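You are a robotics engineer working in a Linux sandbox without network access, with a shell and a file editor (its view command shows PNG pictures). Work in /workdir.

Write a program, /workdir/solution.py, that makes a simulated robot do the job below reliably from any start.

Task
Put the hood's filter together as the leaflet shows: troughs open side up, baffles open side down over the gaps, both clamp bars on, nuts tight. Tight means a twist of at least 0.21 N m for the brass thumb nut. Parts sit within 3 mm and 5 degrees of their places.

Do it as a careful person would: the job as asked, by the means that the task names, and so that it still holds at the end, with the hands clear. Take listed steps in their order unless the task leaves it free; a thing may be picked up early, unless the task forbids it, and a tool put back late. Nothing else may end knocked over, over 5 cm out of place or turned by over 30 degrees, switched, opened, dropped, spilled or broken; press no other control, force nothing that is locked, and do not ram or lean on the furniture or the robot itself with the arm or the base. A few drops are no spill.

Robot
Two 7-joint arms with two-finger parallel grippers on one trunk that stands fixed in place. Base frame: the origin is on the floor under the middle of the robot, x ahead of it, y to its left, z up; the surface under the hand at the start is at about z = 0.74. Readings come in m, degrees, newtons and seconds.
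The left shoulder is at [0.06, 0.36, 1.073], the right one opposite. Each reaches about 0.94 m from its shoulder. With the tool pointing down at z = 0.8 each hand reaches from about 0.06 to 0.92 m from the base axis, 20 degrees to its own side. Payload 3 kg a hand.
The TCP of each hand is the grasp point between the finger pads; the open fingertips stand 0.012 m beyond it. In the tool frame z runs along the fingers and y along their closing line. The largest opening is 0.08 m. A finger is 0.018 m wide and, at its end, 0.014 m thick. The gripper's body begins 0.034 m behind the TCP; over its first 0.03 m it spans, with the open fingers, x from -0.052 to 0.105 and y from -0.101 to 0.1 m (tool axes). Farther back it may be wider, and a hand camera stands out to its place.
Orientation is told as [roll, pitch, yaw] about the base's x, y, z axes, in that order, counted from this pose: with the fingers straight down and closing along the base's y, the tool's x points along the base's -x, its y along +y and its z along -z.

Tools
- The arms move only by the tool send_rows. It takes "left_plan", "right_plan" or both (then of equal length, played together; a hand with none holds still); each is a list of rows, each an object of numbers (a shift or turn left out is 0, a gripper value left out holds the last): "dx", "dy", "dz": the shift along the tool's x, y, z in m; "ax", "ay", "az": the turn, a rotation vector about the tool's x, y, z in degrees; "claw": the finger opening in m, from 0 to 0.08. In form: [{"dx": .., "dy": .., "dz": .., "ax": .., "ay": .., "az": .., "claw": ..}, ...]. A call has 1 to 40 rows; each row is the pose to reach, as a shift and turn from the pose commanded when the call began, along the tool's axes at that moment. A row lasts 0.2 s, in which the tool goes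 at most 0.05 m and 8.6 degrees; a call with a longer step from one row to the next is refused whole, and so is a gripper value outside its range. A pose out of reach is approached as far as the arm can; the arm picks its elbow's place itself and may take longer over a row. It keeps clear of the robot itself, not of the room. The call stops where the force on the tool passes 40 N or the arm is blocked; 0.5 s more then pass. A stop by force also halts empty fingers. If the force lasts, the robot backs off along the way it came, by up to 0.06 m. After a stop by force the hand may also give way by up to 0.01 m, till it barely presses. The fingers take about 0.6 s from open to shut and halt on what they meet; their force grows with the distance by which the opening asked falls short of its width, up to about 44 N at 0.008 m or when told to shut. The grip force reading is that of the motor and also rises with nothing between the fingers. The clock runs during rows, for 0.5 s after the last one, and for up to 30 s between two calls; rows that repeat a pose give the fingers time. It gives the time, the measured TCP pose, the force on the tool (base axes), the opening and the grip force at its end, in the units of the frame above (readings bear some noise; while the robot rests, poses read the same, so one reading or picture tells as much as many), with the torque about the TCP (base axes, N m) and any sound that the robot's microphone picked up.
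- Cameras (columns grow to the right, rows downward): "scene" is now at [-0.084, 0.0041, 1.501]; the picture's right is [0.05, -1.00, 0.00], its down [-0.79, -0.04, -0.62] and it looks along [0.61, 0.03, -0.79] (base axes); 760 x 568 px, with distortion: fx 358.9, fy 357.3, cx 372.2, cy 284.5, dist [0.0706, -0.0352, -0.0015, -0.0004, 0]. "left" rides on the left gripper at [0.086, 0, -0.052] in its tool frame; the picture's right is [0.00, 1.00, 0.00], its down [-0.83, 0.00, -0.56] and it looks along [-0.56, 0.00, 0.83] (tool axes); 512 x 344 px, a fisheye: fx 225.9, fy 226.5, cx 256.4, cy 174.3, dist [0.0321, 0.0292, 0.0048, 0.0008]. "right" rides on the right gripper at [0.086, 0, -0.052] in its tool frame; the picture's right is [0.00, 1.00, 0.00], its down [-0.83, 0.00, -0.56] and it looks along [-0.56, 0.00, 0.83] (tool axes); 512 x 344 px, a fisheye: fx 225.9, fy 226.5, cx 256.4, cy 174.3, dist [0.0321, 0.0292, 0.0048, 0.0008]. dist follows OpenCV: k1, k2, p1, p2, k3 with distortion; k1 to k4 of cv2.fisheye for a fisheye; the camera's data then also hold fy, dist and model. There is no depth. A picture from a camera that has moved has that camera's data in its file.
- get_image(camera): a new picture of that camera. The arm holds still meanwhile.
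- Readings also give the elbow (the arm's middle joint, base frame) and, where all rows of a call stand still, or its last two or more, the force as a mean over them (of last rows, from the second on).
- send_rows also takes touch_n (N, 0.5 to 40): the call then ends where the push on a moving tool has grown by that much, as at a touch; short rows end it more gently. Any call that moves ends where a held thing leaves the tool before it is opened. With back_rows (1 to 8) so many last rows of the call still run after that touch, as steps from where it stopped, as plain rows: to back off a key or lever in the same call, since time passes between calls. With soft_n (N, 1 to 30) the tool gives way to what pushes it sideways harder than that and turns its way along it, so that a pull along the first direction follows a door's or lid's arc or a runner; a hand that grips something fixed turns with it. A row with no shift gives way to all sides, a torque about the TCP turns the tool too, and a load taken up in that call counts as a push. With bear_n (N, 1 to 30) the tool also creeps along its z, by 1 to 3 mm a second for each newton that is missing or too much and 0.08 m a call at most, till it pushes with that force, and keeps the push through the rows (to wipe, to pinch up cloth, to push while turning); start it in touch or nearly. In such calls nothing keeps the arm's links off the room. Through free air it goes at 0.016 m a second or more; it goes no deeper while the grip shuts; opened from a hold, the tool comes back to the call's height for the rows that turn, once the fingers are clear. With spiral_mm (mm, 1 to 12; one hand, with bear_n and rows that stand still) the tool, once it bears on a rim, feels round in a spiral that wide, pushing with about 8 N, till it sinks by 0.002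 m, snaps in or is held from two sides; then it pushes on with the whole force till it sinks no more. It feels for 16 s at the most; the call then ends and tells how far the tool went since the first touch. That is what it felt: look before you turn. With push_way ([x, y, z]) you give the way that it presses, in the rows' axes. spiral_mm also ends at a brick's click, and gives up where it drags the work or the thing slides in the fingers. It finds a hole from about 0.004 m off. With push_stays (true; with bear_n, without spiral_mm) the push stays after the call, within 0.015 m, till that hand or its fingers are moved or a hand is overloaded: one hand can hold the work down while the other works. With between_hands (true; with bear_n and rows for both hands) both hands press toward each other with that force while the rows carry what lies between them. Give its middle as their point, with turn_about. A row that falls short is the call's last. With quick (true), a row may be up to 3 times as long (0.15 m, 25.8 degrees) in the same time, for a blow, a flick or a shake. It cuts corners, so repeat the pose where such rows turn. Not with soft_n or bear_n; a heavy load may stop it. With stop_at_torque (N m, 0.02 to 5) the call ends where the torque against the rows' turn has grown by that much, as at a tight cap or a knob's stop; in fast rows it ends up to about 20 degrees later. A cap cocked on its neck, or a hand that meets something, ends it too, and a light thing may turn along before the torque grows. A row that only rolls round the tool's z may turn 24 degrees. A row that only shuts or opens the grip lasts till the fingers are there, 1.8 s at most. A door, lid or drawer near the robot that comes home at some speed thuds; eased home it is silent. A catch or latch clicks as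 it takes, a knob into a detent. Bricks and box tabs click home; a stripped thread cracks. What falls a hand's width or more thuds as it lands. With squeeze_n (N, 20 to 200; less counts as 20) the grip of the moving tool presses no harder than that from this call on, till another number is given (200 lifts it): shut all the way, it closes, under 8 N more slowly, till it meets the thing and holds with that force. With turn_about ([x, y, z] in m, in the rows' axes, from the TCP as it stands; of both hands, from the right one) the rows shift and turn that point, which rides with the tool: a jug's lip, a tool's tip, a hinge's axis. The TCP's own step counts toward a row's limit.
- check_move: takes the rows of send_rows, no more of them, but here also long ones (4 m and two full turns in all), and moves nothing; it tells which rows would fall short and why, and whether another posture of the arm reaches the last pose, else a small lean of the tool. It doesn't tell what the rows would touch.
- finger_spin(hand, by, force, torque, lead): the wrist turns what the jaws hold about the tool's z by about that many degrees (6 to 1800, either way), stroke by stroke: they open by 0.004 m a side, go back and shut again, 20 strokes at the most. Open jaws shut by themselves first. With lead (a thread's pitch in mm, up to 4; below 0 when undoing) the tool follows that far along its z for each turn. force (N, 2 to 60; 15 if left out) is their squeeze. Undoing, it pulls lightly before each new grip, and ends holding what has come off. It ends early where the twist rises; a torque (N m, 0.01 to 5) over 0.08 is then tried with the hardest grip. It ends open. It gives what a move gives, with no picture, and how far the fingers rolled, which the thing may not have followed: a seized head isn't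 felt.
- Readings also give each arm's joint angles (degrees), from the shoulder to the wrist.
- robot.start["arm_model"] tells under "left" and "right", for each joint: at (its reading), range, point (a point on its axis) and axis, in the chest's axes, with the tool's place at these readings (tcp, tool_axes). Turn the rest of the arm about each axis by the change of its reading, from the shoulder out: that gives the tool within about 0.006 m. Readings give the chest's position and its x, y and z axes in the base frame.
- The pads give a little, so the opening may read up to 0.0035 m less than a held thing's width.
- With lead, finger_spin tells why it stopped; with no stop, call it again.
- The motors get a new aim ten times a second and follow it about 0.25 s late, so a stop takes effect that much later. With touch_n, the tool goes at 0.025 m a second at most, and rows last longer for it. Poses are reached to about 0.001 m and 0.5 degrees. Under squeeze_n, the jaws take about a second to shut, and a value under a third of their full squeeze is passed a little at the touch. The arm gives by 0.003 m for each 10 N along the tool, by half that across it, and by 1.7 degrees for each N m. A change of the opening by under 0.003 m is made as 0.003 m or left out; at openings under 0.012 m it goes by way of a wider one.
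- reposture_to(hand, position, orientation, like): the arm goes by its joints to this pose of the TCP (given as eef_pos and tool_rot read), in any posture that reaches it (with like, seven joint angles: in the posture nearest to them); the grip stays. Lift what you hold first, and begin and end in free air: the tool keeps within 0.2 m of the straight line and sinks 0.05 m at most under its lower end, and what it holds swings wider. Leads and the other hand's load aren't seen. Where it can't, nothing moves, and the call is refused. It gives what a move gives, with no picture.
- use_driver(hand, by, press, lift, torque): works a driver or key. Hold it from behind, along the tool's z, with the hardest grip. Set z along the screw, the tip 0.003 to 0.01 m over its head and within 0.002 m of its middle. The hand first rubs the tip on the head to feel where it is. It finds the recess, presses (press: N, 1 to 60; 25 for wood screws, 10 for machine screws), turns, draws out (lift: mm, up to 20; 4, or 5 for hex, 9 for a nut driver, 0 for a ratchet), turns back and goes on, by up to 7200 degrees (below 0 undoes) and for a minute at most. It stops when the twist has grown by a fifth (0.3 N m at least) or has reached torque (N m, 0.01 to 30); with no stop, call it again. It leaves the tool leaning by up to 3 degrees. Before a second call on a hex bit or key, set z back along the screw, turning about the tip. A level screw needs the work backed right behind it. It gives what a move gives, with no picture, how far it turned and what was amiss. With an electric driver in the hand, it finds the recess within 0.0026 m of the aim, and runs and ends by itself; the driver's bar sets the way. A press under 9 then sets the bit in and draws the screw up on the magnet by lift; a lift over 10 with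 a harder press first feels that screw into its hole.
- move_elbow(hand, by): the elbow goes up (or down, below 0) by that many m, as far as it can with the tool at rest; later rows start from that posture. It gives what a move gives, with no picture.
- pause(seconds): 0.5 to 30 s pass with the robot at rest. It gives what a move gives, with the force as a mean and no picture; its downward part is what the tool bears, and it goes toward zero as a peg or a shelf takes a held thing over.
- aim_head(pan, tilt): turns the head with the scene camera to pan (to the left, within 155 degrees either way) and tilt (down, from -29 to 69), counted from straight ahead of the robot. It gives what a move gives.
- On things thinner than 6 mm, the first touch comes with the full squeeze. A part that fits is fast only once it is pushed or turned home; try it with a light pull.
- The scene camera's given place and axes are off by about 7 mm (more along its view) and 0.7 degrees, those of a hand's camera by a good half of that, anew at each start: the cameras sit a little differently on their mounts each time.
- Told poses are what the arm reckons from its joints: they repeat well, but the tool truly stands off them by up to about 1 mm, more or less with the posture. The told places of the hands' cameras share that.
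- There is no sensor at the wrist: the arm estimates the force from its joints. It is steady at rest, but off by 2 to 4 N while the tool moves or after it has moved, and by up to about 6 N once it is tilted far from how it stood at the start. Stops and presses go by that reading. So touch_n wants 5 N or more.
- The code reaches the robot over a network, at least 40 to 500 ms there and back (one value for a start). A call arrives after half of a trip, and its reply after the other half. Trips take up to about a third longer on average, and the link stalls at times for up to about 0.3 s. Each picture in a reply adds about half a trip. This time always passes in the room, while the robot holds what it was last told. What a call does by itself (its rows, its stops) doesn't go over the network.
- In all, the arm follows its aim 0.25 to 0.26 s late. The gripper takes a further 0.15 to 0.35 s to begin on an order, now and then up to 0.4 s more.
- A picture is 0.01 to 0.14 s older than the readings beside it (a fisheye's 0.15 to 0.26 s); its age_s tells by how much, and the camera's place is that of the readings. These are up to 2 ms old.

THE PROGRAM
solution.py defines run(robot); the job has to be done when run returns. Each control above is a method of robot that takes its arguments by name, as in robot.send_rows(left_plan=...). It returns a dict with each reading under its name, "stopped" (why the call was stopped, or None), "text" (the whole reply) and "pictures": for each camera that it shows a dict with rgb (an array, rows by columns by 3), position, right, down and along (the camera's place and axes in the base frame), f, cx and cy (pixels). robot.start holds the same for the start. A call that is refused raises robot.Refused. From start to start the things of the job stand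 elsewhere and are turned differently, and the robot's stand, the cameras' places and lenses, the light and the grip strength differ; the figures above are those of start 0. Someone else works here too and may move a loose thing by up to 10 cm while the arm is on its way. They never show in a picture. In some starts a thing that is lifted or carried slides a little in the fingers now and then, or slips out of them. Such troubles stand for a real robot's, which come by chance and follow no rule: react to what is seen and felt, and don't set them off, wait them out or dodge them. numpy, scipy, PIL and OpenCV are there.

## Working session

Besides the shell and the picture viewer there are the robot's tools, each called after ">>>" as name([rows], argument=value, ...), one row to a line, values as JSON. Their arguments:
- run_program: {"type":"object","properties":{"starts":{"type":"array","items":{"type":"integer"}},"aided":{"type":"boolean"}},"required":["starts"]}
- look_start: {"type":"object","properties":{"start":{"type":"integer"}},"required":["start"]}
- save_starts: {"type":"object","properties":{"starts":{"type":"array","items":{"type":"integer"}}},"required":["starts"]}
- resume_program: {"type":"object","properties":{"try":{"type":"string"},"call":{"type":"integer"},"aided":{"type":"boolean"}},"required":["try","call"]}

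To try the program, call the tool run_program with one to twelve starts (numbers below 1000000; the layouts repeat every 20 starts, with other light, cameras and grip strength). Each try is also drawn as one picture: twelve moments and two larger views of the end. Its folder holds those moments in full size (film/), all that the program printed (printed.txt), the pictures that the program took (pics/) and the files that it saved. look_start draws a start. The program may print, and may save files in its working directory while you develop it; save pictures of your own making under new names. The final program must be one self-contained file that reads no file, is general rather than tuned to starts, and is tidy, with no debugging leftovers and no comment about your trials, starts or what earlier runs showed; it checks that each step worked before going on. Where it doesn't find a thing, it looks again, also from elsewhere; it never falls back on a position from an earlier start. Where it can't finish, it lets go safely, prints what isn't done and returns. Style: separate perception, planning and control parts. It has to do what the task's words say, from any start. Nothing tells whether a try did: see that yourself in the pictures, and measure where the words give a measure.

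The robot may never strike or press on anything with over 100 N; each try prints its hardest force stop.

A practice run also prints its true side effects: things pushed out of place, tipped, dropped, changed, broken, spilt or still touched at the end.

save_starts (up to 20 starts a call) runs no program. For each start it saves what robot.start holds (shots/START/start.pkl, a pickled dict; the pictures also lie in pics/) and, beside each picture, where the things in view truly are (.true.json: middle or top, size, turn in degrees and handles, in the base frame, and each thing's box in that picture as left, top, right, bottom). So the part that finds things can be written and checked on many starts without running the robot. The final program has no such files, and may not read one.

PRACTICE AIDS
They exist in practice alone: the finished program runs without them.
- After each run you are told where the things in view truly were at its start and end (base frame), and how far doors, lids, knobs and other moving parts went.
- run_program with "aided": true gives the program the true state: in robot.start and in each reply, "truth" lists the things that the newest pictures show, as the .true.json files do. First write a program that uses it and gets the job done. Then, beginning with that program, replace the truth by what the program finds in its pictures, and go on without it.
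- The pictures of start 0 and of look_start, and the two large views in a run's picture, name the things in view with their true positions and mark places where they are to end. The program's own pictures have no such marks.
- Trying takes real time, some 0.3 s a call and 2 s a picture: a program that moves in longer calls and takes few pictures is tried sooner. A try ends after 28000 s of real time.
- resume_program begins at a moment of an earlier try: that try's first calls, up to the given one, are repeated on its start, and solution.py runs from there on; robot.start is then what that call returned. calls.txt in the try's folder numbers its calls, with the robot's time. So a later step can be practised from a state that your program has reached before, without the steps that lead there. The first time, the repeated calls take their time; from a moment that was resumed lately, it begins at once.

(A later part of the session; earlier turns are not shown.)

>>> run_program(starts=[200,201,202,207,208,211,212,214,215,219,227,234])

```text
start 200: the program ran to its end; ended at 1299 s after 541 calls; force stops 0; side effects: none; picture: runs/024_start200/film.png
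truly, at the start (base frame, m): filter frame middle [0.543, 0.028, 0.761], turned -85.0 degrees; short steel trough middle [0.576, 0.304, 0.759], turned -6.0 degrees; short steel trough middle [0.495, 0.332, 0.759], turned 2.0 degrees; short steel trough middle [0.418, 0.324, 0.759], turned 4.0 degrees; long steel baffle middle [0.652, -0.33, 0.757], turned -52.0 degrees; long steel baffle middle [0.499, -0.27, 0.76], turned 1.0 degrees; long steel baffle middle [0.422, -0.267, 0.76], turned 0.0 degrees; long steel baffle middle [0.35, -0.29, 0.76], turned -178.0 degrees; blue clamp bar middle [0.317, 0.032, 0.764], turned -85.0 degrees; blue clamp bar middle [0.372, 0.037, 0.764], turned -85.0 degrees; brass thumb nut middle [0.334, 0.448, 0.759], turned -118.0 degrees; brass thumb nut middle [0.342, 0.395, 0.759], turned -71.0 degrees; baffle board middle [0.461, -0.266, 0.746], turned -89.0 degrees; trough board middle [0.457, 0.335, 0.746], turned -88.0 degrees; filter leaflet middle [0.793, 0.013, 0.873], turned -96.0 degrees; clamp bar board middle [0.344, 0.035, 0.75], turned -85.0 degrees
truly, at the end (base frame, m): filter frame middle [0.536, 0.03, 0.761], turned -85.0 degrees; short steel trough middle [0.531, 0.089, 0.751], turned 95.0 degrees; short steel trough middle [0.541, -0.031, 0.751], turned 95.0 degrees; short steel trough middle [0.536, 0.029, 0.751], turned 95.0 degrees; long steel baffle middle [0.539, 0.0, 0.758], turned -85.0 degrees; long steel baffle middle [0.528, 0.119, 0.758], turned -85.0 degrees; long steel baffle middle [0.534, 0.059, 0.758], turned -85.0 degrees; long steel baffle middle [0.544, -0.06, 0.758], turned 95.0 degrees; blue clamp bar middle [0.443, 0.021, 0.77], turned -85.0 degrees; blue clamp bar middle [0.629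, 0.037, 0.77], turned -85.0 degrees; brass thumb nut middle [0.629, 0.038, 0.781], turned -148.0 degrees; brass thumb nut middle [0.442, 0.022, 0.781], turned -100.0 degrees; teal t-shirt middle [0.595, -0.598, 0.762], its own corners (two of the hem, then the upper outer ends) [[0.618, -0.649, 0.743], [0.589, -0.594, 0.742], [0.657, -0.566, 0.741], [0.48, -0.642, 0.741]], the middle of its top edge [0.56, -0.553, 0.742], 22% lying open; trough board middle [0.457, 0.335, 0.746], turned -88.0 degrees; baffle board middle [0.461, -0.266, 0.746], turned -89.0 degrees
Trying again: the baffle is not in good reach of the right hand.
The filter is assembled.

start 201: the program ran to its end; ended at 1000 s after 474 calls; force stops 0; side effects: none; picture: runs/024_start201/film.png
truly, at the start (base frame, m): filter frame middle [0.643, 0.034, 0.761], turned -90.0 degrees; short steel trough middle [0.685, 0.33, 0.759], turned -2.0 degrees; short steel trough middle [0.607, 0.381, 0.759], turned 7.0 degrees; short steel trough middle [0.455, 0.432, 0.759], turned 114.0 degrees; long steel baffle middle [0.741, -0.366, 0.754], turned 4.0 degrees; long steel baffle middle [0.605, -0.35, 0.76], turned -176.0 degrees; long steel baffle middle [0.519, -0.313, 0.76], turned 5.0 degrees; long steel baffle middle [0.4, -0.342, 0.754], turned -167.0 degrees; blue clamp bar middle [0.414, 0.032, 0.764], turned -92.0 degrees; blue clamp bar middle [0.47, 0.03, 0.764], turned -92.0 degrees; brass thumb nut middle [0.514, 0.234, 0.759], turned -158.0 degrees; brass thumb nut middle [0.463, 0.336, 0.759], turned -60.0 degrees; trough board middle [0.57, 0.33, 0.746], turned -90.0 degrees; clamp bar board middle [0.442, 0.031, 0.75], turned -92.0 degrees; baffle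 board middle [0.558, -0.309, 0.746], turned -84.0 degrees
truly, at the end (base frame, m): filter frame middle [0.636, 0.038, 0.761], turned -91.0 degrees; short steel trough middle [0.639, 0.098, 0.751], turned 89.0 degrees; short steel trough middle [0.636, -0.023, 0.751], turned 89.0 degrees; short steel trough middle [0.637, 0.037, 0.751], turned 89.0 degrees; long steel baffle middle [0.633, -0.053, 0.758], turned -91.0 degrees; long steel baffle middle [0.638, 0.068, 0.758], turned 89.0 degrees; long steel baffle middle [0.639, 0.127, 0.758], turned -91.0 degrees; long steel baffle middle [0.636, 0.008, 0.758], turned 89.0 degrees; blue clamp bar middle [0.73, 0.036, 0.77], turned -91.0 degrees; blue clamp bar middle [0.543, 0.04, 0.77], turned -91.0 degrees; brass thumb nut middle [0.543, 0.04, 0.781], turned -168.0 degrees; brass thumb nut middle [0.73, 0.035, 0.781], turned -67.0 degrees; teal t-shirt middle [0.696, -0.598, 0.762], its own corners (two of the hem, then the upper outer ends) [[0.719, -0.648, 0.743], [0.69, -0.594, 0.742], [0.757, -0.565, 0.741], [0.581, -0.642, 0.741]], the middle of its top edge [0.66, -0.552, 0.742], 22% lying open; trough board middle [0.57, 0.33, 0.746], turned -90.0 degrees; baffle board middle [0.558, -0.309, 0.746], turned -84.0 degrees
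The filter is assembled.

start 202: the program ran to its end; ended at 1438 s after 581 calls; force stops 0; side effects: none; picture: runs/024_start202/film.png
truly, at the start (base frame, m): filter frame middle [0.601, 0.125, 0.761], turned -97.0 degrees; short steel trough middle [0.623, 0.43, 0.759], turned 1.0 degrees; short steel trough middle [0.547, 0.421, 0.759], turned 3.0 degrees; short steel trough middle [0.47, 0.413, 0.759], turned 5.0 degrees; long steel baffle middle [0.718, -0.235, 0.756], turned -99.0 degrees; long steel baffle middle [0.545, -0.172, 0.76], turned 8.0 degrees; long steel baffle middle [0.472, -0.197, 0.76], turned -2.0 degrees; long steel baffle middle [0.361, -0.223, 0.76], turned 160.0 degrees; blue clamp bar middle [0.378, 0.13, 0.764], turned -90.0 degrees; blue clamp bar middle [0.434, 0.13, 0.764], turned -90.0 degrees; brass thumb nut middle [0.351, 0.46, 0.759], turned -16.0 degrees; brass thumb nut middle [0.413, 0.374, 0.759], turned 75.0 degrees; trough board middle [0.508, 0.425, 0.746], turned -87.0 degrees; baffle board middle [0.511, -0.197, 0.746], turned -91.0 degrees; clamp bar board middle [0.406, 0.13, 0.75], turned -90.0 degrees; filter leaflet middle [0.883, 0.141, 0.873], turned -94.0 degrees
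truly, at the end (base frame, m): filter frame middle [0.595, 0.121, 0.761], turned -96.0 degrees; short steel trough middle [0.602, 0.181, 0.751], turned 84.0 degrees; short steel trough middle [0.596, 0.121, 0.751], turned 84.0 degrees; short steel trough middle [0.589, 0.061, 0.751], turned 84.0 degrees; long steel baffle middle [0.586, 0.032, 0.758], turned -96.0 degrees; long steel baffle middle [0.605, 0.211, 0.758], turned 84.0 degrees; long steel baffle middle [0.599, 0.152, 0.758], turned -96.0 degrees; long steel baffle middle [0.593, 0.092, 0.758], turned 84.0 degrees; blue clamp bar middle [0.689, 0.111, 0.77], turned 84.0 degrees; blue clamp bar middle [0.503, 0.132, 0.77], turned -96.0 degrees; brass thumb nut middle [0.502, 0.131, 0.781], turned 14.0 degrees; brass thumb nut middle [0.688, 0.112, 0.781], turned 1.0 degrees; trough board middle [0.508, 0.425, 0.746], turned -87.0 degrees; teal t-shirt middle [0.645, -0.498, 0.762], its own corners (two of the hem, then the upper outer ends) [[0.668, -0.549, 0.743], [0.639, -0.494, 0.742], [0.707, -0.466, 0.741], [0.53, -0.542, 0.741]], the middle of its top edge [0.61, -0.453, 0.742], 22% lying open; baffle board middle [0.511, -0.197, 0.746], turned -91.0 degrees
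Trying again: the fingers did not shut on the baffle as planned.
Trying again: the bar slipped out of the fingers.
Trying again: the bar slipped out of the fingers.
Trying again: the nut slipped out of the fingers.
The filter is assembled.

start 207: the program ran to its end; ended at 1298 s after 580 calls; force stops 0; side effects: none; picture: runs/024_start207/film.png
truly, at the start (base frame, m): filter frame middle [0.5, 0.026, 0.761], turned -88.0 degrees; short steel trough middle [0.511, 0.276, 0.759], turned -7.0 degrees; short steel trough middle [0.449, 0.338, 0.759], turned -2.0 degrees; short steel trough middle [0.323, 0.294, 0.759], turned -107.0 degrees; long steel baffle middle [0.56, -0.247, 0.76], turned 18.0 degrees; long steel baffle middle [0.458, -0.274, 0.76], turned 0.0 degrees; long steel baffle middle [0.377, -0.37, 0.76], turned -178.0 degrees; long steel baffle middle [0.304, -0.274, 0.76], turned -2.0 degrees; blue clamp bar middle [0.286, 0.022, 0.764], turned -88.0 degrees; blue clamp bar middle [0.342, 0.024, 0.764], turned -88.0 degrees; brass thumb nut middle [0.393, 0.462, 0.759], turned -37.0 degrees; brass thumb nut middle [0.251, 0.375, 0.759], turned 121.0 degrees; baffle board middle [0.42, -0.27, 0.746], turned -90.0 degrees; filter leaflet middle [0.762, 0.07, 0.873], turned -91.0 degrees; trough board middle [0.411, 0.345, 0.746], turned -92.0 degrees; clamp bar board middle [0.314, 0.023, 0.75], turned -88.0 degrees
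truly, at the end (base frame, m): filter frame middle [0.497, 0.026, 0.761], turned -87.0 degrees; short steel trough middle [0.498, 0.026, 0.751], turned 93.0 degrees; short steel trough middle [0.5, -0.034, 0.751], turned 93.0 degrees; short steel trough middle [0.495, 0.087, 0.751], turned 93.0 degrees; long steel baffle middle [0.495, 0.056, 0.758], turned -87.0 degrees; long steel baffle middle [0.493, 0.116, 0.758], turned -87.0 degrees; long steel baffle middle [0.498, -0.004, 0.758], turned 93.0 degrees; long steel baffle middle [0.5, -0.064, 0.758], turned 93.0 degrees; blue clamp bar middle [0.59, 0.03, 0.77], turned -88.0 degrees; blue clamp bar middle [0.404, 0.021, 0.77], turned -87.0 degrees; brass thumb nut middle [0.59, 0.031, 0.781], turned -39.0 degrees; brass thumb nut middle [0.403, 0.022, 0.781], turned 92.0 degrees; teal t-shirt middle [0.545, -0.598, 0.762], its own corners (two of the hem, then the upper outer ends) [[0.568, -0.649, 0.743], [0.539, -0.594, 0.742], [0.607, -0.566, 0.741], [0.43, -0.642, 0.741]], the middle of its top edge [0.51, -0.553, 0.742], 22% lying open; trough board middle [0.411, 0.345, 0.746], turned -92.0 degrees; baffle board middle [0.42, -0.27, 0.746], turned -90.0 degrees
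Trying again: the baffle slipped out of the fingers.
The filter is assembled.

start 208: the program ran to its end; ended at 1182 s after 526 calls; force stops 0; side effects: none; picture: runs/024_start208/film.png
truly, at the start (base frame, m): filter frame middle [0.602, -0.008, 0.761], turned -95.0 degrees; short steel trough middle [0.624, 0.283, 0.759], turned -3.0 degrees; short steel trough middle [0.546, 0.28, 0.759], turned -1.0 degrees; short steel trough middle [0.469, 0.276, 0.759], turned 1.0 degrees; long steel baffle middle [0.673, -0.376, 0.76], turned 17.0 degrees; long steel baffle middle [0.552, -0.321, 0.76], turned 1.0 degrees; long steel baffle middle [0.475, -0.318, 0.76], turned 0.0 degrees; long steel baffle middle [0.375, -0.358, 0.76], turned -157.0 degrees; blue clamp bar middle [0.368, -0.017, 0.764], turned -91.0 degrees; blue clamp bar middle [0.424, -0.018, 0.764], turned -91.0 degrees; brass thumb nut middle [0.386, 0.345, 0.759], turned -56.0 degrees; brass thumb nut middle [0.373, 0.178, 0.759], turned -78.0 degrees; baffle board middle [0.514, -0.317, 0.746], turned -89.0 degrees; trough board middle [0.509, 0.285, 0.746], turned -91.0 degrees; clamp bar board middle [0.396, -0.018, 0.75], turned -91.0 degrees; filter leaflet middle [0.879, -0.063, 0.873], turned -81.0 degrees
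truly, at the end (base frame, m): filter frame middle [0.596, -0.003, 0.761], turned -95.0 degrees; short steel trough middle [0.602, 0.058, 0.751], turned 85.0 degrees; short steel trough middle [0.592, -0.063, 0.751], turned 85.0 degrees; short steel trough middle [0.597, -0.003, 0.751], turned 85.0 degrees; long steel baffle middle [0.594, -0.032, 0.758], turned -95.0 degrees; long steel baffle middle [0.604, 0.087, 0.758], turned -95.0 degrees; long steel baffle middle [0.599, 0.027, 0.758], turned -95.0 degrees; long steel baffle middle [0.589, -0.092, 0.758], turned 86.0 degrees; blue clamp bar middle [0.504, 0.004, 0.77], turned -95.0 degrees; blue clamp bar middle [0.69, -0.01, 0.77], turned -95.0 degrees; brass thumb nut middle [0.689, -0.01, 0.781], turned -97.0 degrees; brass thumb nut middle [0.503, 0.005, 0.781], turned -114.0 degrees; teal t-shirt middle [0.646, -0.648, 0.762], its own corners (two of the hem, then the upper outer ends) [[0.669, -0.698, 0.743], [0.64, -0.644, 0.742], [0.707, -0.615, 0.741], [0.531, -0.692, 0.741]], the middle of its top edge [0.61, -0.602, 0.742], 22% lying open; baffle board middle [0.514, -0.317, 0.746], turned -89.0 degrees; trough board middle [0.509, 0.285, 0.746], turned -91.0 degrees
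The filter is assembled.

start 211: the program ran to its end; ended at 992 s after 476 calls; force stops 0; side effects: none; picture: runs/024_start211/film.png
truly, at the start (base frame, m): filter frame middle [0.602, 0.001, 0.761], turned -93.0 degrees; short steel trough middle [0.659, 0.24, 0.759], turned -150.0 degrees; short steel trough middle [0.558, 0.275, 0.759], turned 0.0 degrees; short steel trough middle [0.439, 0.4, 0.759], turned -66.0 degrees; long steel baffle middle [0.698, -0.333, 0.758], turned -62.0 degrees; long steel baffle middle [0.558, -0.324, 0.76], turned 0.0 degrees; long steel baffle middle [0.473, -0.406, 0.76], turned -180.0 degrees; long steel baffle middle [0.404, -0.324, 0.76], turned -2.0 degrees; blue clamp bar middle [0.388, -0.013, 0.764], turned -88.0 degrees; blue clamp bar middle [0.444, -0.011, 0.764], turned -88.0 degrees; brass thumb nut middle [0.501, 0.248, 0.759], turned -109.0 degrees; brass thumb nut middle [0.37, 0.244, 0.759], turned -67.0 degrees; baffle board middle [0.52, -0.32, 0.746], turned -90.0 degrees; trough board middle [0.52, 0.28, 0.746], turned -90.0 degrees; filter leaflet middle [0.881, 0.009, 0.873], turned -94.0 degrees; clamp bar board middle [0.416, -0.012, 0.75], turned -88.0 degrees
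truly, at the end (base frame, m): filter frame middle [0.598, -0.004, 0.761], turned -90.0 degrees; short steel trough middle [0.598, -0.065, 0.751], turned -90.0 degrees; short steel trough middle [0.599, -0.005, 0.751], turned 90.0 degrees; short steel trough middle [0.599, 0.056, 0.751], turned -90.0 degrees; long steel baffle middle [0.599, -0.095, 0.758], turned -90.0 degrees; long steel baffle middle [0.599, 0.086, 0.758], turned -90.0 degrees; long steel baffle middle [0.599, 0.026, 0.758], turned 90.0 degrees; long steel baffle middle [0.598, -0.034, 0.758], turned -90.0 degrees; blue clamp bar middle [0.692, -0.005, 0.77], turned -90.0 degrees; blue clamp bar middle [0.505, -0.005, 0.77], turned -90.0 degrees; brass thumb nut middle [0.692, -0.004, 0.781], turned -147.0 degrees; brass thumb nut middle [0.505, -0.004, 0.781], turned -102.0 degrees; teal t-shirt middle [0.646, -0.648, 0.762], its own corners (two of the hem, then the upper outer ends) [[0.669, -0.698, 0.743], [0.64, -0.644, 0.742], [0.707, -0.615, 0.741], [0.531, -0.692, 0.741]], the middle of its top edge [0.61, -0.602, 0.742], 22% lying open; baffle board middle [0.52, -0.32, 0.746], turned -90.0 degrees; trough board middle [0.52, 0.28, 0.746], turned -90.0 degrees
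The filter is assembled.

start 212: the program ran to its end; ended at 1159 s after 514 calls; force stops 0; side effects: none; picture: runs/024_start212/film.png
truly, at the start (base frame, m): filter frame middle [0.61, -0.008, 0.761], turned -93.0 degrees; short steel trough middle [0.635, 0.28, 0.759], turned -2.0 degrees; short steel trough middle [0.558, 0.275, 0.759], turned 0.0 degrees; short steel trough middle [0.495, 0.29, 0.759], turned -176.0 degrees; long steel baffle middle [0.681, -0.394, 0.759], turned 12.0 degrees; long steel baffle middle [0.558, -0.324, 0.76], turned 0.0 degrees; long steel baffle middle [0.481, -0.32, 0.76], turned -1.0 degrees; long steel baffle middle [0.389, -0.296, 0.76], turned -5.0 degrees; blue clamp bar middle [0.375, -0.014, 0.764], turned -86.0 degrees; blue clamp bar middle [0.431, -0.01, 0.764], turned -86.0 degrees; brass thumb nut middle [0.373, 0.365, 0.759], turned 154.0 degrees; brass thumb nut middle [0.43, 0.391, 0.759], turned 151.0 degrees; baffle board middle [0.52, -0.32, 0.746], turned -90.0 degrees; trough board middle [0.52, 0.28, 0.746], turned -90.0 degrees; clamp bar board middle [0.403, -0.012, 0.75], turned -86.0 degrees; filter leaflet middle [0.874, -0.043, 0.873], turned -86.0 degrees
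truly, at the end (base frame, m): filter frame middle [0.605, 0.002, 0.761], turned -95.0 degrees; short steel trough middle [0.6, -0.058, 0.751], turned 85.0 degrees; short steel trough middle [0.61, 0.062, 0.751], turned 85.0 degrees; short steel trough middle [0.605, 0.002, 0.751], turned -95.0 degrees; long steel baffle middle [0.603, -0.028, 0.758], turned -95.0 degrees; long steel baffle middle [0.613, 0.091, 0.758], turned -95.0 degrees; long steel baffle middle [0.608, 0.032, 0.758], turned -95.0 degrees; long steel baffle middle [0.597, -0.088, 0.758], turned -95.0 degrees; blue clamp bar middle [0.698, -0.006, 0.77], turned -95.0 degrees; blue clamp bar middle [0.512, 0.01, 0.77], turned -95.0 degrees; brass thumb nut middle [0.511, 0.01, 0.781], turned 112.0 degrees; brass thumb nut middle [0.698, -0.006, 0.781], turned 114.0 degrees; teal t-shirt middle [0.646, -0.648, 0.762], its own corners (two of the hem, then the upper outer ends) [[0.669, -0.698, 0.743], [0.64, -0.644, 0.742], [0.707, -0.615, 0.741], [0.531, -0.692, 0.741]], the middle of its top edge [0.61, -0.602, 0.742], 22% lying open; baffle board middle [0.52, -0.32, 0.746], turned -90.0 degrees; trough board middle [0.52, 0.28, 0.746], turned -90.0 degrees
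Trying again: what looked like a trough is a baffle.
Trying again: the baffle slipped out of the fingers.
The filter is assembled.

start 214: the program ran to its end; ended at 1519 s after 670 calls; force stops 0; side effects: none; picture: runs/024_start214/film.png
truly, at the start (base frame, m): filter frame middle [0.514, 0.104, 0.761], turned -90.0 degrees; short steel trough middle [0.535, 0.38, 0.759], turned -2.0 degrees; short steel trough middle [0.47, 0.348, 0.759], turned -1.0 degrees; short steel trough middle [0.393, 0.476, 0.759], turned -178.0 degrees; long steel baffle middle [0.533, -0.248, 0.76], turned -175.0 degrees; long steel baffle middle [0.458, -0.224, 0.76], turned 0.0 degrees; long steel baffle middle [0.382, -0.302, 0.76], turned -11.0 degrees; long steel baffle middle [0.304, -0.224, 0.76], turned -2.0 degrees; blue clamp bar middle [0.278, 0.08, 0.764], turned -90.0 degrees; blue clamp bar middle [0.334, 0.08, 0.764], turned -90.0 degrees; brass thumb nut middle [0.275, 0.455, 0.759], turned 44.0 degrees; brass thumb nut middle [0.245, 0.326, 0.753], turned 94.0 degrees; trough board middle [0.42, 0.38, 0.746], turned -90.0 degrees; clamp bar board middle [0.306, 0.08, 0.75], turned -90.0 degrees; baffle board middle [0.42, -0.22, 0.746], turned -90.0 degrees; filter leaflet middle [0.773, 0.156, 0.873], turned -98.0 degrees
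truly, at the end (base frame, m): filter frame middle [0.508, 0.112, 0.761], turned -95.0 degrees; short steel trough middle [0.514, 0.172, 0.751], turned 85.0 degrees; short steel trough middle [0.503, 0.052, 0.751], turned -95.0 degrees; short steel trough middle [0.509, 0.111, 0.751], turned -95.0 degrees; long steel baffle middle [0.516, 0.201, 0.758], turned 85.0 degrees; long steel baffle middle [0.506, 0.082, 0.758], turned -95.0 degrees; long steel baffle middle [0.511, 0.141, 0.758], turned -95.0 degrees; long steel baffle middle [0.5, 0.021, 0.758], turned 85.0 degrees; blue clamp bar middle [0.602, 0.103, 0.77], turned -95.0 degrees; blue clamp bar middle [0.415, 0.119, 0.77], turned -95.0 degrees; brass thumb nut middle [0.415, 0.12, 0.781], turned 4.0 degrees; brass thumb nut middle [0.601, 0.103, 0.781], turned 54.0 degrees; teal t-shirt middle [0.545, -0.548, 0.762], its own corners (two of the hem, then the upper outer ends) [[0.568, -0.599, 0.743], [0.539, -0.544, 0.742], [0.607, -0.516, 0.741], [0.43, -0.592, 0.741]], the middle of its top edge [0.51, -0.503, 0.742], 22% lying open; trough board middle [0.42, 0.38, 0.746], turned -90.0 degrees; baffle board middle [0.42, -0.22, 0.746], turned -90.0 degrees
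Trying again: the fingers did not shut on the baffle as planned.
The filter is assembled.

start 215: the program ran to its end; ended at 1691 s after 676 calls; force stops 0; side effects: none; picture: runs/024_start215/film.png
truly, at the start (base frame, m): filter frame middle [0.56, 0.079, 0.761], turned -89.0 degrees; short steel trough middle [0.581, 0.384, 0.759], turned -2.0 degrees; short steel trough middle [0.502, 0.41, 0.759], turned 169.0 degrees; short steel trough middle [0.427, 0.373, 0.759], turned 2.0 degrees; long steel baffle middle [0.577, -0.213, 0.76], turned 1.0 degrees; long steel baffle middle [0.5, -0.217, 0.76], turned 0.0 degrees; long steel baffle middle [0.423, -0.212, 0.76], turned -1.0 degrees; long steel baffle middle [0.346, -0.215, 0.76], turned -2.0 degrees; blue clamp bar middle [0.328, 0.08, 0.764], turned -90.0 degrees; blue clamp bar middle [0.384, 0.08, 0.764], turned -90.0 degrees; brass thumb nut middle [0.464, 0.256, 0.759], turned 88.0 degrees; brass thumb nut middle [0.359, 0.456, 0.759], turned 137.0 degrees; baffle board middle [0.462, -0.212, 0.746], turned -90.0 degrees; trough board middle [0.466, 0.383, 0.746], turned -90.0 degrees; clamp bar board middle [0.356, 0.08, 0.75], turned -90.0 degrees; filter leaflet middle [0.832, 0.045, 0.873], turned -81.0 degrees
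truly, at the end (base frame, m): filter frame middle [0.55, 0.085, 0.761], turned -92.0 degrees; short steel trough middle [0.548, 0.025, 0.751], turned 88.0 degrees; short steel trough middle [0.551, 0.085, 0.751], turned -92.0 degrees; short steel trough middle [0.553, 0.145, 0.751], turned 88.0 degrees; long steel baffle middle [0.554, 0.175, 0.758], turned -92.0 degrees; long steel baffle middle [0.549, 0.055, 0.758], turned -92.0 degrees; long steel baffle middle [0.552, 0.115, 0.758], turned -92.0 degrees; long steel baffle middle [0.547, -0.005, 0.758], turned -92.0 degrees; blue clamp bar middle [0.644, 0.081, 0.77], turned -92.0 degrees; blue clamp bar middle [0.457, 0.089, 0.77], turned -92.0 degrees; brass thumb nut middle [0.643, 0.081, 0.781], turned 53.0 degrees; brass thumb nut middle [0.457, 0.089, 0.781], turned 123.0 degrees; teal t-shirt middle [0.596, -0.548, 0.762], its own corners (two of the hem, then the upper outer ends) [[0.619, -0.598, 0.743], [0.59, -0.544, 0.742], [0.657, -0.515, 0.741], [0.48, -0.592, 0.741]], the middle of its top edge [0.56, -0.502, 0.742], 22% lying open; trough board middle [0.452, 0.382, 0.746], turned -90.0 degrees; baffle board middle [0.462, -0.212, 0.746], turned -90.0 degrees
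Trying again: the fingers do not get down beside the trough.
Trying again: the baffle slipped out of the fingers.
Trying again: the baffle 3 does not go into its place.
The filter is assembled.

start 219: the program ran to its end; ended at 1226 s after 542 calls; force stops 0; side effects: none; picture: runs/024_start219/film.png
truly, at the start (base frame, m): filter frame middle [0.542, -0.017, 0.761], turned -87.0 degrees; short steel trough middle [0.585, 0.28, 0.759], turned -2.0 degrees; short steel trough middle [0.508, 0.275, 0.759], turned 0.0 degrees; short steel trough middle [0.431, 0.27, 0.759], turned 2.0 degrees; long steel baffle middle [0.659, -0.335, 0.757], turned -134.0 degrees; long steel baffle middle [0.508, -0.324, 0.76], turned 0.0 degrees; long steel baffle middle [0.43, -0.359, 0.76], turned 11.0 degrees; long steel baffle middle [0.323, -0.3, 0.76], turned -176.0 degrees; blue clamp bar middle [0.327, -0.014, 0.764], turned -93.0 degrees; blue clamp bar middle [0.383, -0.016, 0.764], turned -93.0 degrees; brass thumb nut middle [0.349, 0.366, 0.759], turned -133.0 degrees; brass thumb nut middle [0.363, 0.253, 0.759], turned 33.0 degrees; baffle board middle [0.47, -0.32, 0.746], turned -90.0 degrees; filter leaflet middle [0.8, 0.03, 0.873], turned -100.0 degrees; trough board middle [0.47, 0.28, 0.746], turned -90.0 degrees
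truly, at the end (base frame, m): filter frame middle [0.527, -0.012, 0.761], turned -89.0 degrees; short steel trough middle [0.526, 0.048, 0.751], turned 91.0 degrees; short steel trough middle [0.529, -0.073, 0.751], turned 91.0 degrees; short steel trough middle [0.527, -0.013, 0.751], turned 91.0 degrees; long steel baffle middle [0.529, -0.102, 0.758], turned -89.0 degrees; long steel baffle middle [0.526, 0.077, 0.758], turned -89.0 degrees; long steel baffle middle [0.527, 0.018, 0.758], turned -89.0 degrees; long steel baffle middle [0.528, -0.042, 0.758], turned -89.0 degrees; blue clamp bar middle [0.621, -0.01, 0.77], turned -89.0 degrees; blue clamp bar middle [0.434, -0.015, 0.77], turned -89.0 degrees; brass thumb nut middle [0.433, -0.014, 0.781], turned -171.0 degrees; brass thumb nut middle [0.62, -0.01, 0.781], turned 9.0 degrees; teal t-shirt middle [0.595, -0.648, 0.762], its own corners (two of the hem, then the upper outer ends) [[0.618, -0.699, 0.743], [0.589, -0.644, 0.742], [0.657, -0.616, 0.741], [0.48, -0.692, 0.741]], the middle of its top edge [0.56, -0.603, 0.742], 22% lying open; baffle board middle [0.47, -0.32, 0.746], turned -90.0 degrees; trough board middle [0.47, 0.28, 0.746], turned -90.0 degrees
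The filter is assembled.

start 227: the program ran to its end; ended at 1271 s after 563 calls; force stops 0; side effects: none; picture: runs/024_start227/film.png
truly, at the start (base frame, m): filter frame middle [0.5, 0.026, 0.761], turned -88.0 degrees; short steel trough middle [0.511, 0.276, 0.759], turned -7.0 degrees; short steel trough middle [0.449, 0.338, 0.759], turned -2.0 degrees; short steel trough middle [0.323, 0.294, 0.759], turned -107.0 degrees; long steel baffle middle [0.56, -0.247, 0.76], turned 18.0 degrees; long steel baffle middle [0.458, -0.274, 0.76], turned 0.0 degrees; long steel baffle middle [0.377, -0.37, 0.76], turned -178.0 degrees; long steel baffle middle [0.304, -0.274, 0.76], turned -2.0 degrees; blue clamp bar middle [0.286, 0.022, 0.764], turned -88.0 degrees; blue clamp bar middle [0.342, 0.024, 0.764], turned -88.0 degrees; brass thumb nut middle [0.393, 0.462, 0.759], turned -37.0 degrees; brass thumb nut middle [0.251, 0.375, 0.759], turned 121.0 degrees; filter leaflet middle [0.762, 0.07, 0.873], turned -91.0 degrees; baffle board middle [0.42, -0.27, 0.746], turned -90.0 degrees; trough board middle [0.411, 0.345, 0.746], turned -92.0 degrees; teal t-shirt middle [0.545, -0.598, 0.762], its own corners (two of the hem, then the upper outer ends) [[0.568, -0.649, 0.743], [0.539, -0.594, 0.742], [0.607, -0.566, 0.741], [0.43, -0.642, 0.741]], the middle of its top edge [0.51, -0.553, 0.742], 22% lying open
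truly, at the end (base frame, m): filter frame middle [0.499, 0.032, 0.761], turned -90.0 degrees; short steel trough middle [0.5, 0.031, 0.751], turned 90.0 degrees; short steel trough middle [0.5, -0.029, 0.751], turned 90.0 degrees; short steel trough middle [0.5, 0.091, 0.751], turned 90.0 degrees; long steel baffle middle [0.499, 0.062, 0.758], turned -90.0 degrees; long steel baffle middle [0.499, 0.121, 0.758], turned -90.0 degrees; long steel baffle middle [0.5, 0.001, 0.758], turned 90.0 degrees; long steel baffle middle [0.499, -0.059, 0.758], turned 90.0 degrees; blue clamp bar middle [0.593, 0.031, 0.77], turned 90.0 degrees; blue clamp bar middle [0.406, 0.031, 0.77], turned -90.0 degrees; brass thumb nut middle [0.593, 0.032, 0.781], turned -38.0 degrees; brass thumb nut middle [0.406, 0.031, 0.781], turned 116.0 degrees; teal t-shirt middle [0.545, -0.598, 0.762], its own corners (two of the hem, then the upper outer ends) [[0.568, -0.649, 0.743], [0.539, -0.594, 0.742], [0.607, -0.566, 0.741], [0.43, -0.642, 0.741]], the middle of its top edge [0.51, -0.553, 0.742], 22% lying open; trough board middle [0.411, 0.345, 0.746], turned -92.0 degrees; baffle board middle [0.42, -0.27, 0.746], turned -90.0 degrees
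Trying again: the fingers do not get down beside the trough.
The filter is assembled.

start 234: the program ran to its end; ended at 1412 s after 591 calls; force stops 0; side effects: none; picture: runs/024_start234/film.png
truly, at the start (base frame, m): filter frame middle [0.514, 0.104, 0.761], turned -90.0 degrees; short steel trough middle [0.535, 0.38, 0.759], turned -2.0 degrees; short steel trough middle [0.47, 0.348, 0.759], turned -1.0 degrees; short steel trough middle [0.393, 0.476, 0.759], turned -178.0 degrees; long steel baffle middle [0.533, -0.248, 0.76], turned -175.0 degrees; long steel baffle middle [0.458, -0.224, 0.76], turned 0.0 degrees; long steel baffle middle [0.382, -0.302, 0.76], turned -11.0 degrees; long steel baffle middle [0.304, -0.224, 0.76], turned -2.0 degrees; blue clamp bar middle [0.278, 0.08, 0.764], turned -90.0 degrees; blue clamp bar middle [0.334, 0.08, 0.764], turned -90.0 degrees; brass thumb nut middle [0.275, 0.455, 0.759], turned 44.0 degrees; brass thumb nut middle [0.245, 0.326, 0.753], turned 94.0 degrees; trough board middle [0.42, 0.38, 0.746], turned -90.0 degrees; baffle board middle [0.42, -0.22, 0.746], turned -90.0 degrees; filter leaflet middle [0.773, 0.156, 0.873], turned -98.0 degrees; clamp bar board middle [0.306, 0.08, 0.75], turned -90.0 degrees
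truly, at the end (base frame, m): filter frame middle [0.508, 0.11, 0.761], turned -91.0 degrees; short steel trough middle [0.509, 0.11, 0.751], turned 89.0 degrees; short steel trough middle [0.508, 0.049, 0.751], turned -91.0 degrees; short steel trough middle [0.51, 0.17, 0.751], turned -91.0 degrees; long steel baffle middle [0.51, 0.2, 0.758], turned 89.0 degrees; long steel baffle middle [0.509, 0.08, 0.758], turned -91.0 degrees; long steel baffle middle [0.509, 0.14, 0.758], turned -91.0 degrees; long steel baffle middle [0.508, 0.02, 0.758], turned 89.0 degrees; blue clamp bar middle [0.602, 0.108, 0.77], turned 89.0 degrees; blue clamp bar middle [0.416, 0.111, 0.77], turned -91.0 degrees; brass thumb nut middle [0.415, 0.111, 0.781], turned 14.0 degrees; brass thumb nut middle [0.602, 0.109, 0.781], turned 81.0 degrees; teal t-shirt middle [0.545, -0.548, 0.762], its own corners (two of the hem, then the upper outer ends) [[0.568, -0.599, 0.743], [0.539, -0.544, 0.742], [0.607, -0.516, 0.741], [0.43, -0.592, 0.741]], the middle of its top edge [0.51, -0.503, 0.742], 22% lying open; trough board middle [0.42, 0.38, 0.746], turned -90.0 degrees; baffle board middle [0.42, -0.22, 0.746], turned -90.0 degrees
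The filter is assembled.
```

```bash
cd /workdir && sed -n 1,40p dev/measure.py | cut -c1-200; ls runs/024_start215; grep -c finger_spin runs/024_*/calls.txt; grep -n -A12 "^PLACES\|^FAR_BAR\|^Place" src/*.py | head -40
```

```text
import sys,numpy as np
# line: start, frame x y yaw | troughs | baffles | bars | nuts as x y z [yaw] in mm
for line in sys.stdin:
    g=line.split('|'); s,fx,fy,fyaw=map(float,g[0].split())
    a=np.radians(fyaw+90); R=np.array([[np.cos(a),-np.sin(a)],[np.sin(a),np.cos(a)]]); out=[]; wy=0
    for txt,seats,z,y0 in zip(g[1:],([(0,-60),(0,0),(0,60)],[(0,y) for y in(-90,-30,30,90)],[(-94,0),(94,0)],[(-94,0),(94,0)]),(751,758,770,781),(0,0,0,None)):
        used=set(); w=0
        for p in txt.split(','):
            v=list(map(float,p.split())); q=R.T@(np.array(v[:2])-(fx,fy)); d=[np.hypot(np.linalg.norm(q-t),v[2]-z) for t in seats]; used.add(int(np.argmin(d))); w=max(w,min(d))
            if y0 is not None: wy=max(wy,abs((v[3]-fyaw+90)%180-90))
        out.append(f'{w:.1f}'+('' if len(used)==len(seats) else ' MISSING'))
    print(int(s),'worst mm (troughs, baffles, bars, nuts):',*out,' worst turn',wy)
calls.txt
film
film.png
pics
printed.txt
solution.py
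runs/024_start200/calls.txt:6
runs/024_start201/calls.txt:6
runs/024_start202/calls.txt:7
runs/024_start207/calls.txt:6
runs/024_start208/calls.txt:8
runs/024_start211/calls.txt:6
runs/024_start212/calls.txt:6
runs/024_start214/calls.txt:11
runs/024_start215/calls.txt:9
runs/024_start219/calls.txt:8
runs/024_start227/calls.txt:6
runs/024_start234/calls.txt:6
src/b_shapes.py:165:PLACES = [*(Place(f"trough {k + 1}", TROUGH, 0, y, 11) for k, y in enumerate((-60, 0, 60))),
src/b_shapes.py-166-          *(Place(f"baffle {k + 1}", BAFFLE, 0, y, 18) for k, y in enumerate((90, 30, -30, -90))),
src/b_shapes.py-167-          NEAR_BAR, FAR_BAR, FAR_NUT, NEAR_NUT]
src/b_shapes.py-168-
src/b_shapes.py-169-
src/b_shapes.py-170-@lru_cache(maxsize=None)
src/b_shapes.py-171-def assembled(*places):
src/b_shapes.py-172-    """The frame with these places filled. The bars hide its end walls, so their edges stand in."""
src/b_shapes.py-173-    shape = frame_shape()
src/b_shapes.py-174-    for place in places:
src/b_shapes.py-175-        for box in place.shape.boxes:
src/b_shapes.py-176-            shape.solid(*place.seat.apply(box).T / MM)
src/b_shapes.py-177-        if place.shape is BAR:
```

View /workdir/runs/024_start215/film.png

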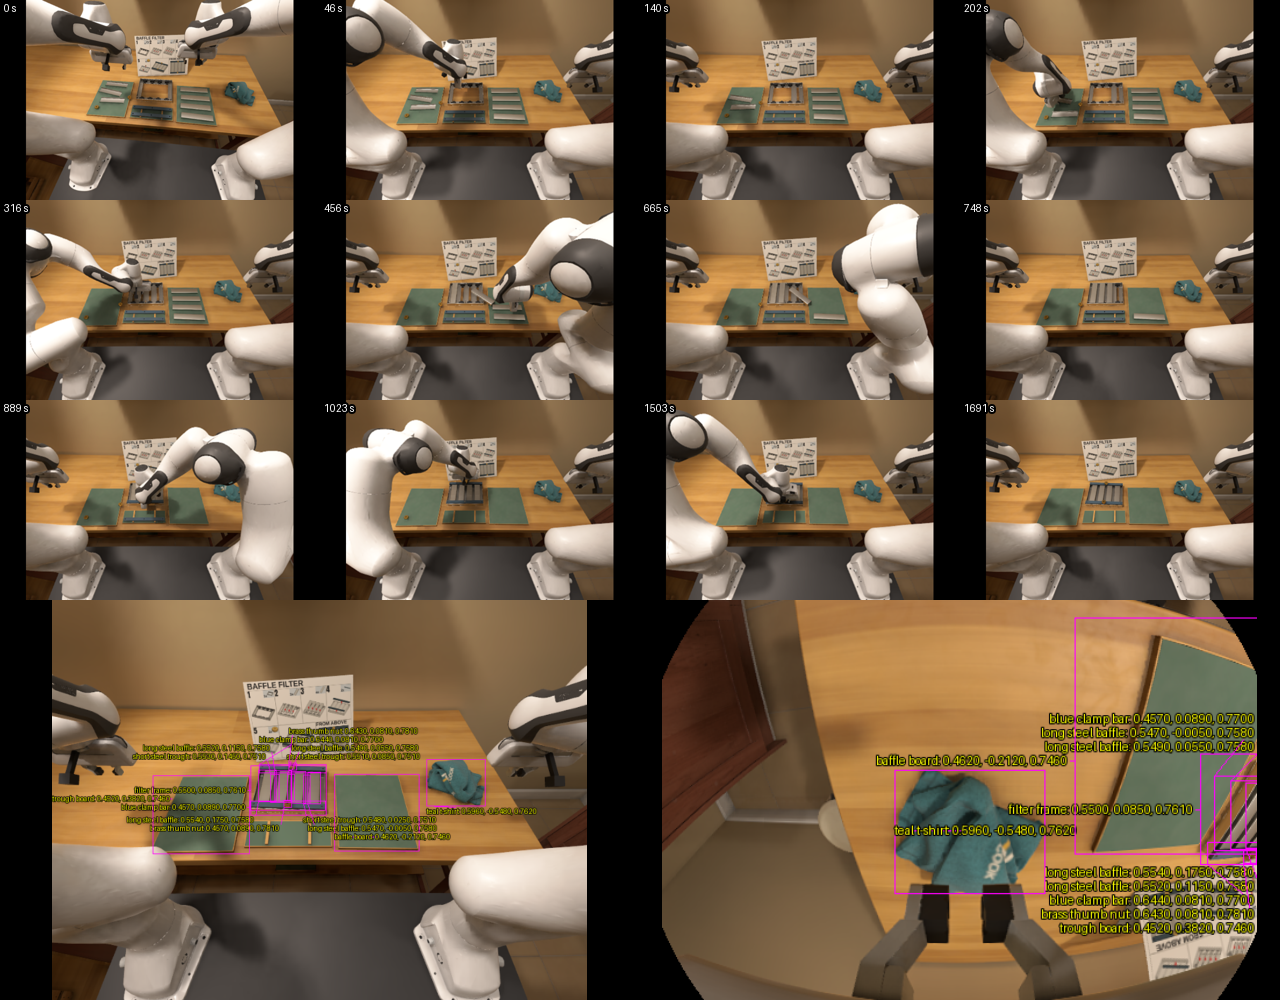

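```bash
cd /workdir && python3 dev/measure.py <<'E'
200 536 30 -85|531 89 751 95,541 -31 751 95,536 29 751 95|539 0 758 -85,528 119 758 -85,534 59 758 -85,544 -60 758 95|443 21 770 -85,629 37 770 -85|629 38 781,442 22 781
201 636 38 -91|639 98 751 89,636 -23 751 89,637 37 751 89|633 -53 758 -91,638 68 758 89,639 127 758 -91,636 8 758 89|730 36 770 -91,543 40 770 -91|543 40 781,730 35 781
202 595 121 -96|602 181 751 84,596 121 751 84,589 61 751 84|586 32 758 -96,605 211 758 84,599 152 758 -96,593 92 758 84|689 111 770 84,503 132 770 -96|502 131 781,688 112 781
207 497 26 -87|498 26 751 93,500 -34 751 93,495 87 751 93|495 56 758 -87,493 116 758 -87,498 -4 758 93,500 -64 758 93|590 30 770 -88,404 21 770 -87|590 31 781,403 22 781
208 596 -3 -95|602 58 751 85,592 -63 751 85,597 -3 751 85|594 -32 758 -95,604 87 758 -95,599 27 758 -95,589 -92 758 86|504 4 770 -95,690 -10 770 -95|689 -10 781,503 5 781
211 598 -4 -90|598 -65 751 -90,599 -5 751 90,599 56 751 -90|599 -95 758 -90,599 86 758 -90,599 26 758 90,598 -34 758 -90|692 -5 770 -90,505 -5 770 -90|692 -4 781,505 -4 781
212 605 2 -95|600 -58 751 85,610 62 751 85,605 2 751 -95|603 -28 758 -95,613 91 758 -95,608 32 758 -95,597 -88 758 -95|698 -6 770 -95,512 10 770 -95|511 10 781,698 -6 781
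214 508 112 -95|514 172 751 85,503 52 751 -95,509 111 751 -95|516 201 758 85,506 82 758 -95,511 141 758 -95,500 21 758 85|602 103 770 -95,415 119 770 -95|415 120 781,601 103 781
215 550 85 -92|548 25 751 88,551 85 751 -92,553 145 751 88|554 175 758 -92,549 55 758 -92,552 115 758 -92,547 -5 758 -92|644 81 770 -92,457 89 770 -92|643 81 781,457 89 781
219 527 -12 -89|526 48 751 91,529 -73 751 91,527 -13 751 91|529 -102 758 -89,526 77 758 -89,527 18 758 -89,528 -42 758 -89|621 -10 770 -89,434 -15 770 -89|433 -14 781,620 -10 781
227 499 32 -90|500 31 751 90,500 -29 751 90,500 91 751 90|499 62 758 -90,499 121 758 -90,500 1 758 90,499 -59 758 90|593 31 770 90,406 31 770 -90|593 32 781,406 31 781
234 508 110 -91|509 110 751 89,508 49 751 -91,510 170 751 -91|510 200 758 89,509 80 758 -91,509 140 758 -91,508 20 758 89|602 108 770 89,416 111 770 -91|415 111 781,602 109 781
E
for d in runs/024_*; do echo "$d $(grep finger_spin $d/calls.txt | awk '{printf "%s@%ds ",$1,$2}')"; done
cmp solution.py tmp/final_024.py && cmp solution.py runs/024_start200/solution.py && echo same
grep -n -i "open(\|pickle\|truth\|debug\|trial\|start [0-9]\|TODO\|imwrite" solution.py; awk 'length>112' solution.py | wc -l; python3 -m pyflakes solution.py 2>&1 | head
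```

```text
200 worst mm (troughs, baffles, bars, nuts): 1.2 1.1 1.4 0.7  worst turn 0
201 worst mm (troughs, baffles, bars, nuts): 2.0 1.8 1.0 1.4  worst turn 0
202 worst mm (troughs, baffles, bars, nuts): 1.0 1.4 1.9 1.0  worst turn 0
207 worst mm (troughs, baffles, bars, nuts): 1.6 1.7 1.3 0.9  worst turn 1.0
208 worst mm (troughs, baffles, bars, nuts): 1.5 1.1 2.0 1.4  worst turn 1.0
211 worst mm (troughs, baffles, bars, nuts): 1.4 1.4 1.4 1.0  worst turn 0
212 worst mm (troughs, baffles, bars, nuts): 0.3 0.7 0.7 0.7  worst turn 0
214 worst mm (troughs, baffles, bars, nuts): 1.4 1.4 1.4 1.0  worst turn 0
215 worst mm (troughs, baffles, bars, nuts): 1.0 1.0 1.2 1.2  worst turn 0
219 worst mm (troughs, baffles, bars, nuts): 1.4 1.1 1.7 1.0  worst turn 0
227 worst mm (troughs, baffles, bars, nuts): 1.4 1.4 1.4 1.4  worst turn 0
234 worst mm (troughs, baffles, bars, nuts): 1.5 1.6 2.1 1.2  worst turn 0
runs/024_start200 409@795s 422@879s 435@960s 504@1113s 517@1197s 530@1280s 
runs/024_start201 364@586s 377@666s 390@733s 437@827s 450@907s 463@986s 
runs/024_start202 445@905s 458@989s 471@1071s 484@1121s 544@1264s 557@1349s 570@1420s 
runs/024_start207 433@796s 447@880s 461@951s 540@1119s 553@1202s 566@1272s 
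runs/024_start208 372@648s 386@730s 401@817s 416@869s 430@900s 483@1009s 497@1090s 511@1161s 
runs/024_start211 356@567s 369@646s 382@721s 432@820s 446@900s 460@969s 
runs/024_start212 398@723s 411@806s 424@876s 477@991s 490@1072s 503@1142s 
runs/024_start214 457@798s 470@880s 483@961s 496@1001s 509@1050s 522@1079s 606@1248s 619@1330s 632@1414s 645@1467s 658@1499s 
runs/024_start215 517@1057s 530@1140s 543@1224s 556@1284s 614@1418s 627@1503s 640@1593s 653@1644s 666@1676s 
runs/024_start219 379@633s 393@714s 407@800s 421@848s 492@988s 505@1069s 518@1162s 531@1211s 
runs/024_start227 414@771s 428@856s 442@927s 523@1092s 536@1175s 549@1245s 
runs/024_start234 443@887s 456@971s 469@1043s 551@1228s 564@1312s 577@1384s 
same
0
python3.13: No module named pyflakes
```

View /workdir/runs/024_start214/film.png

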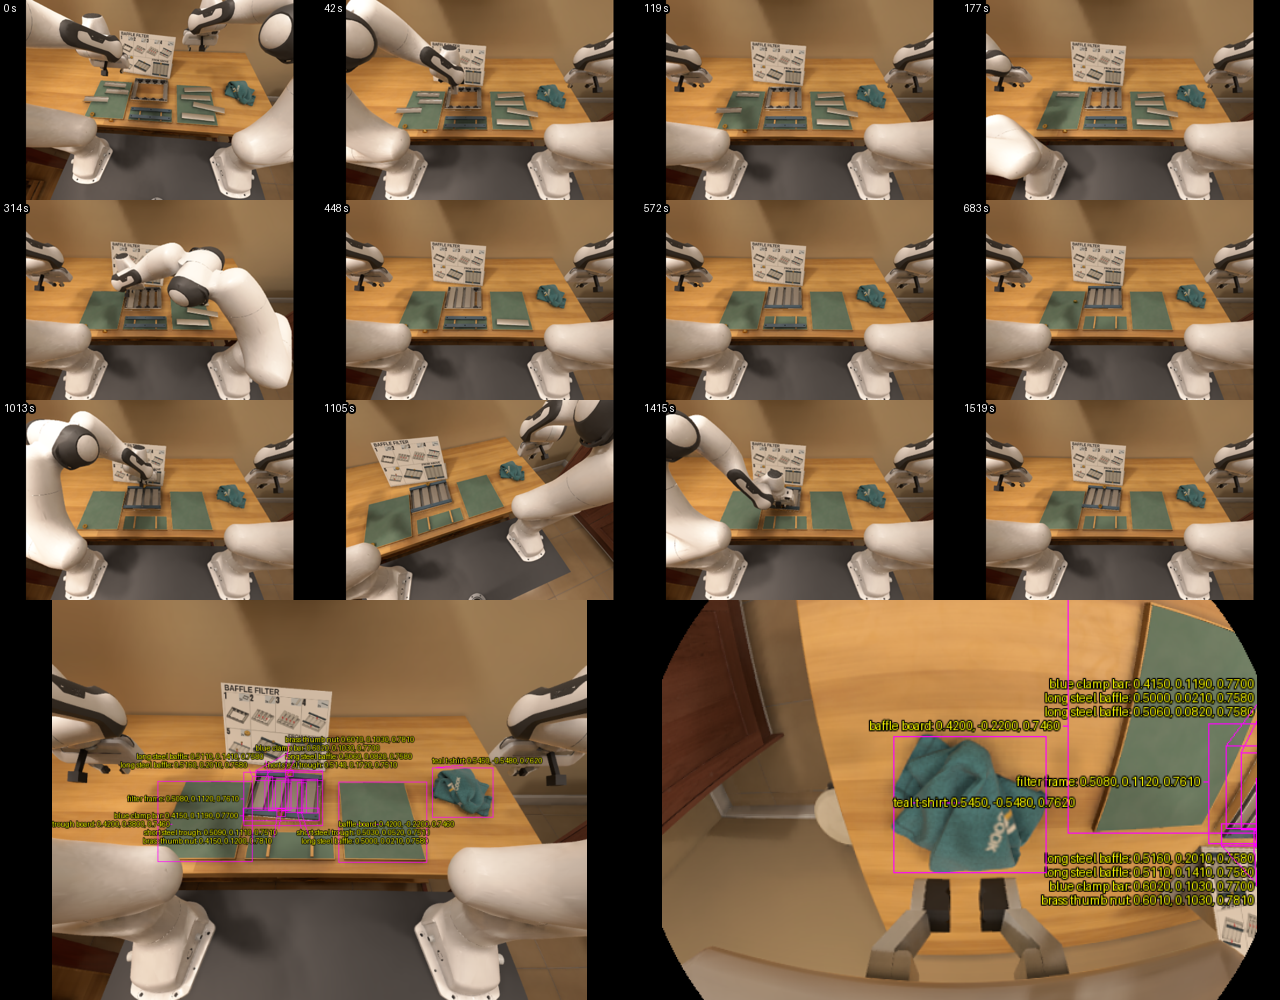

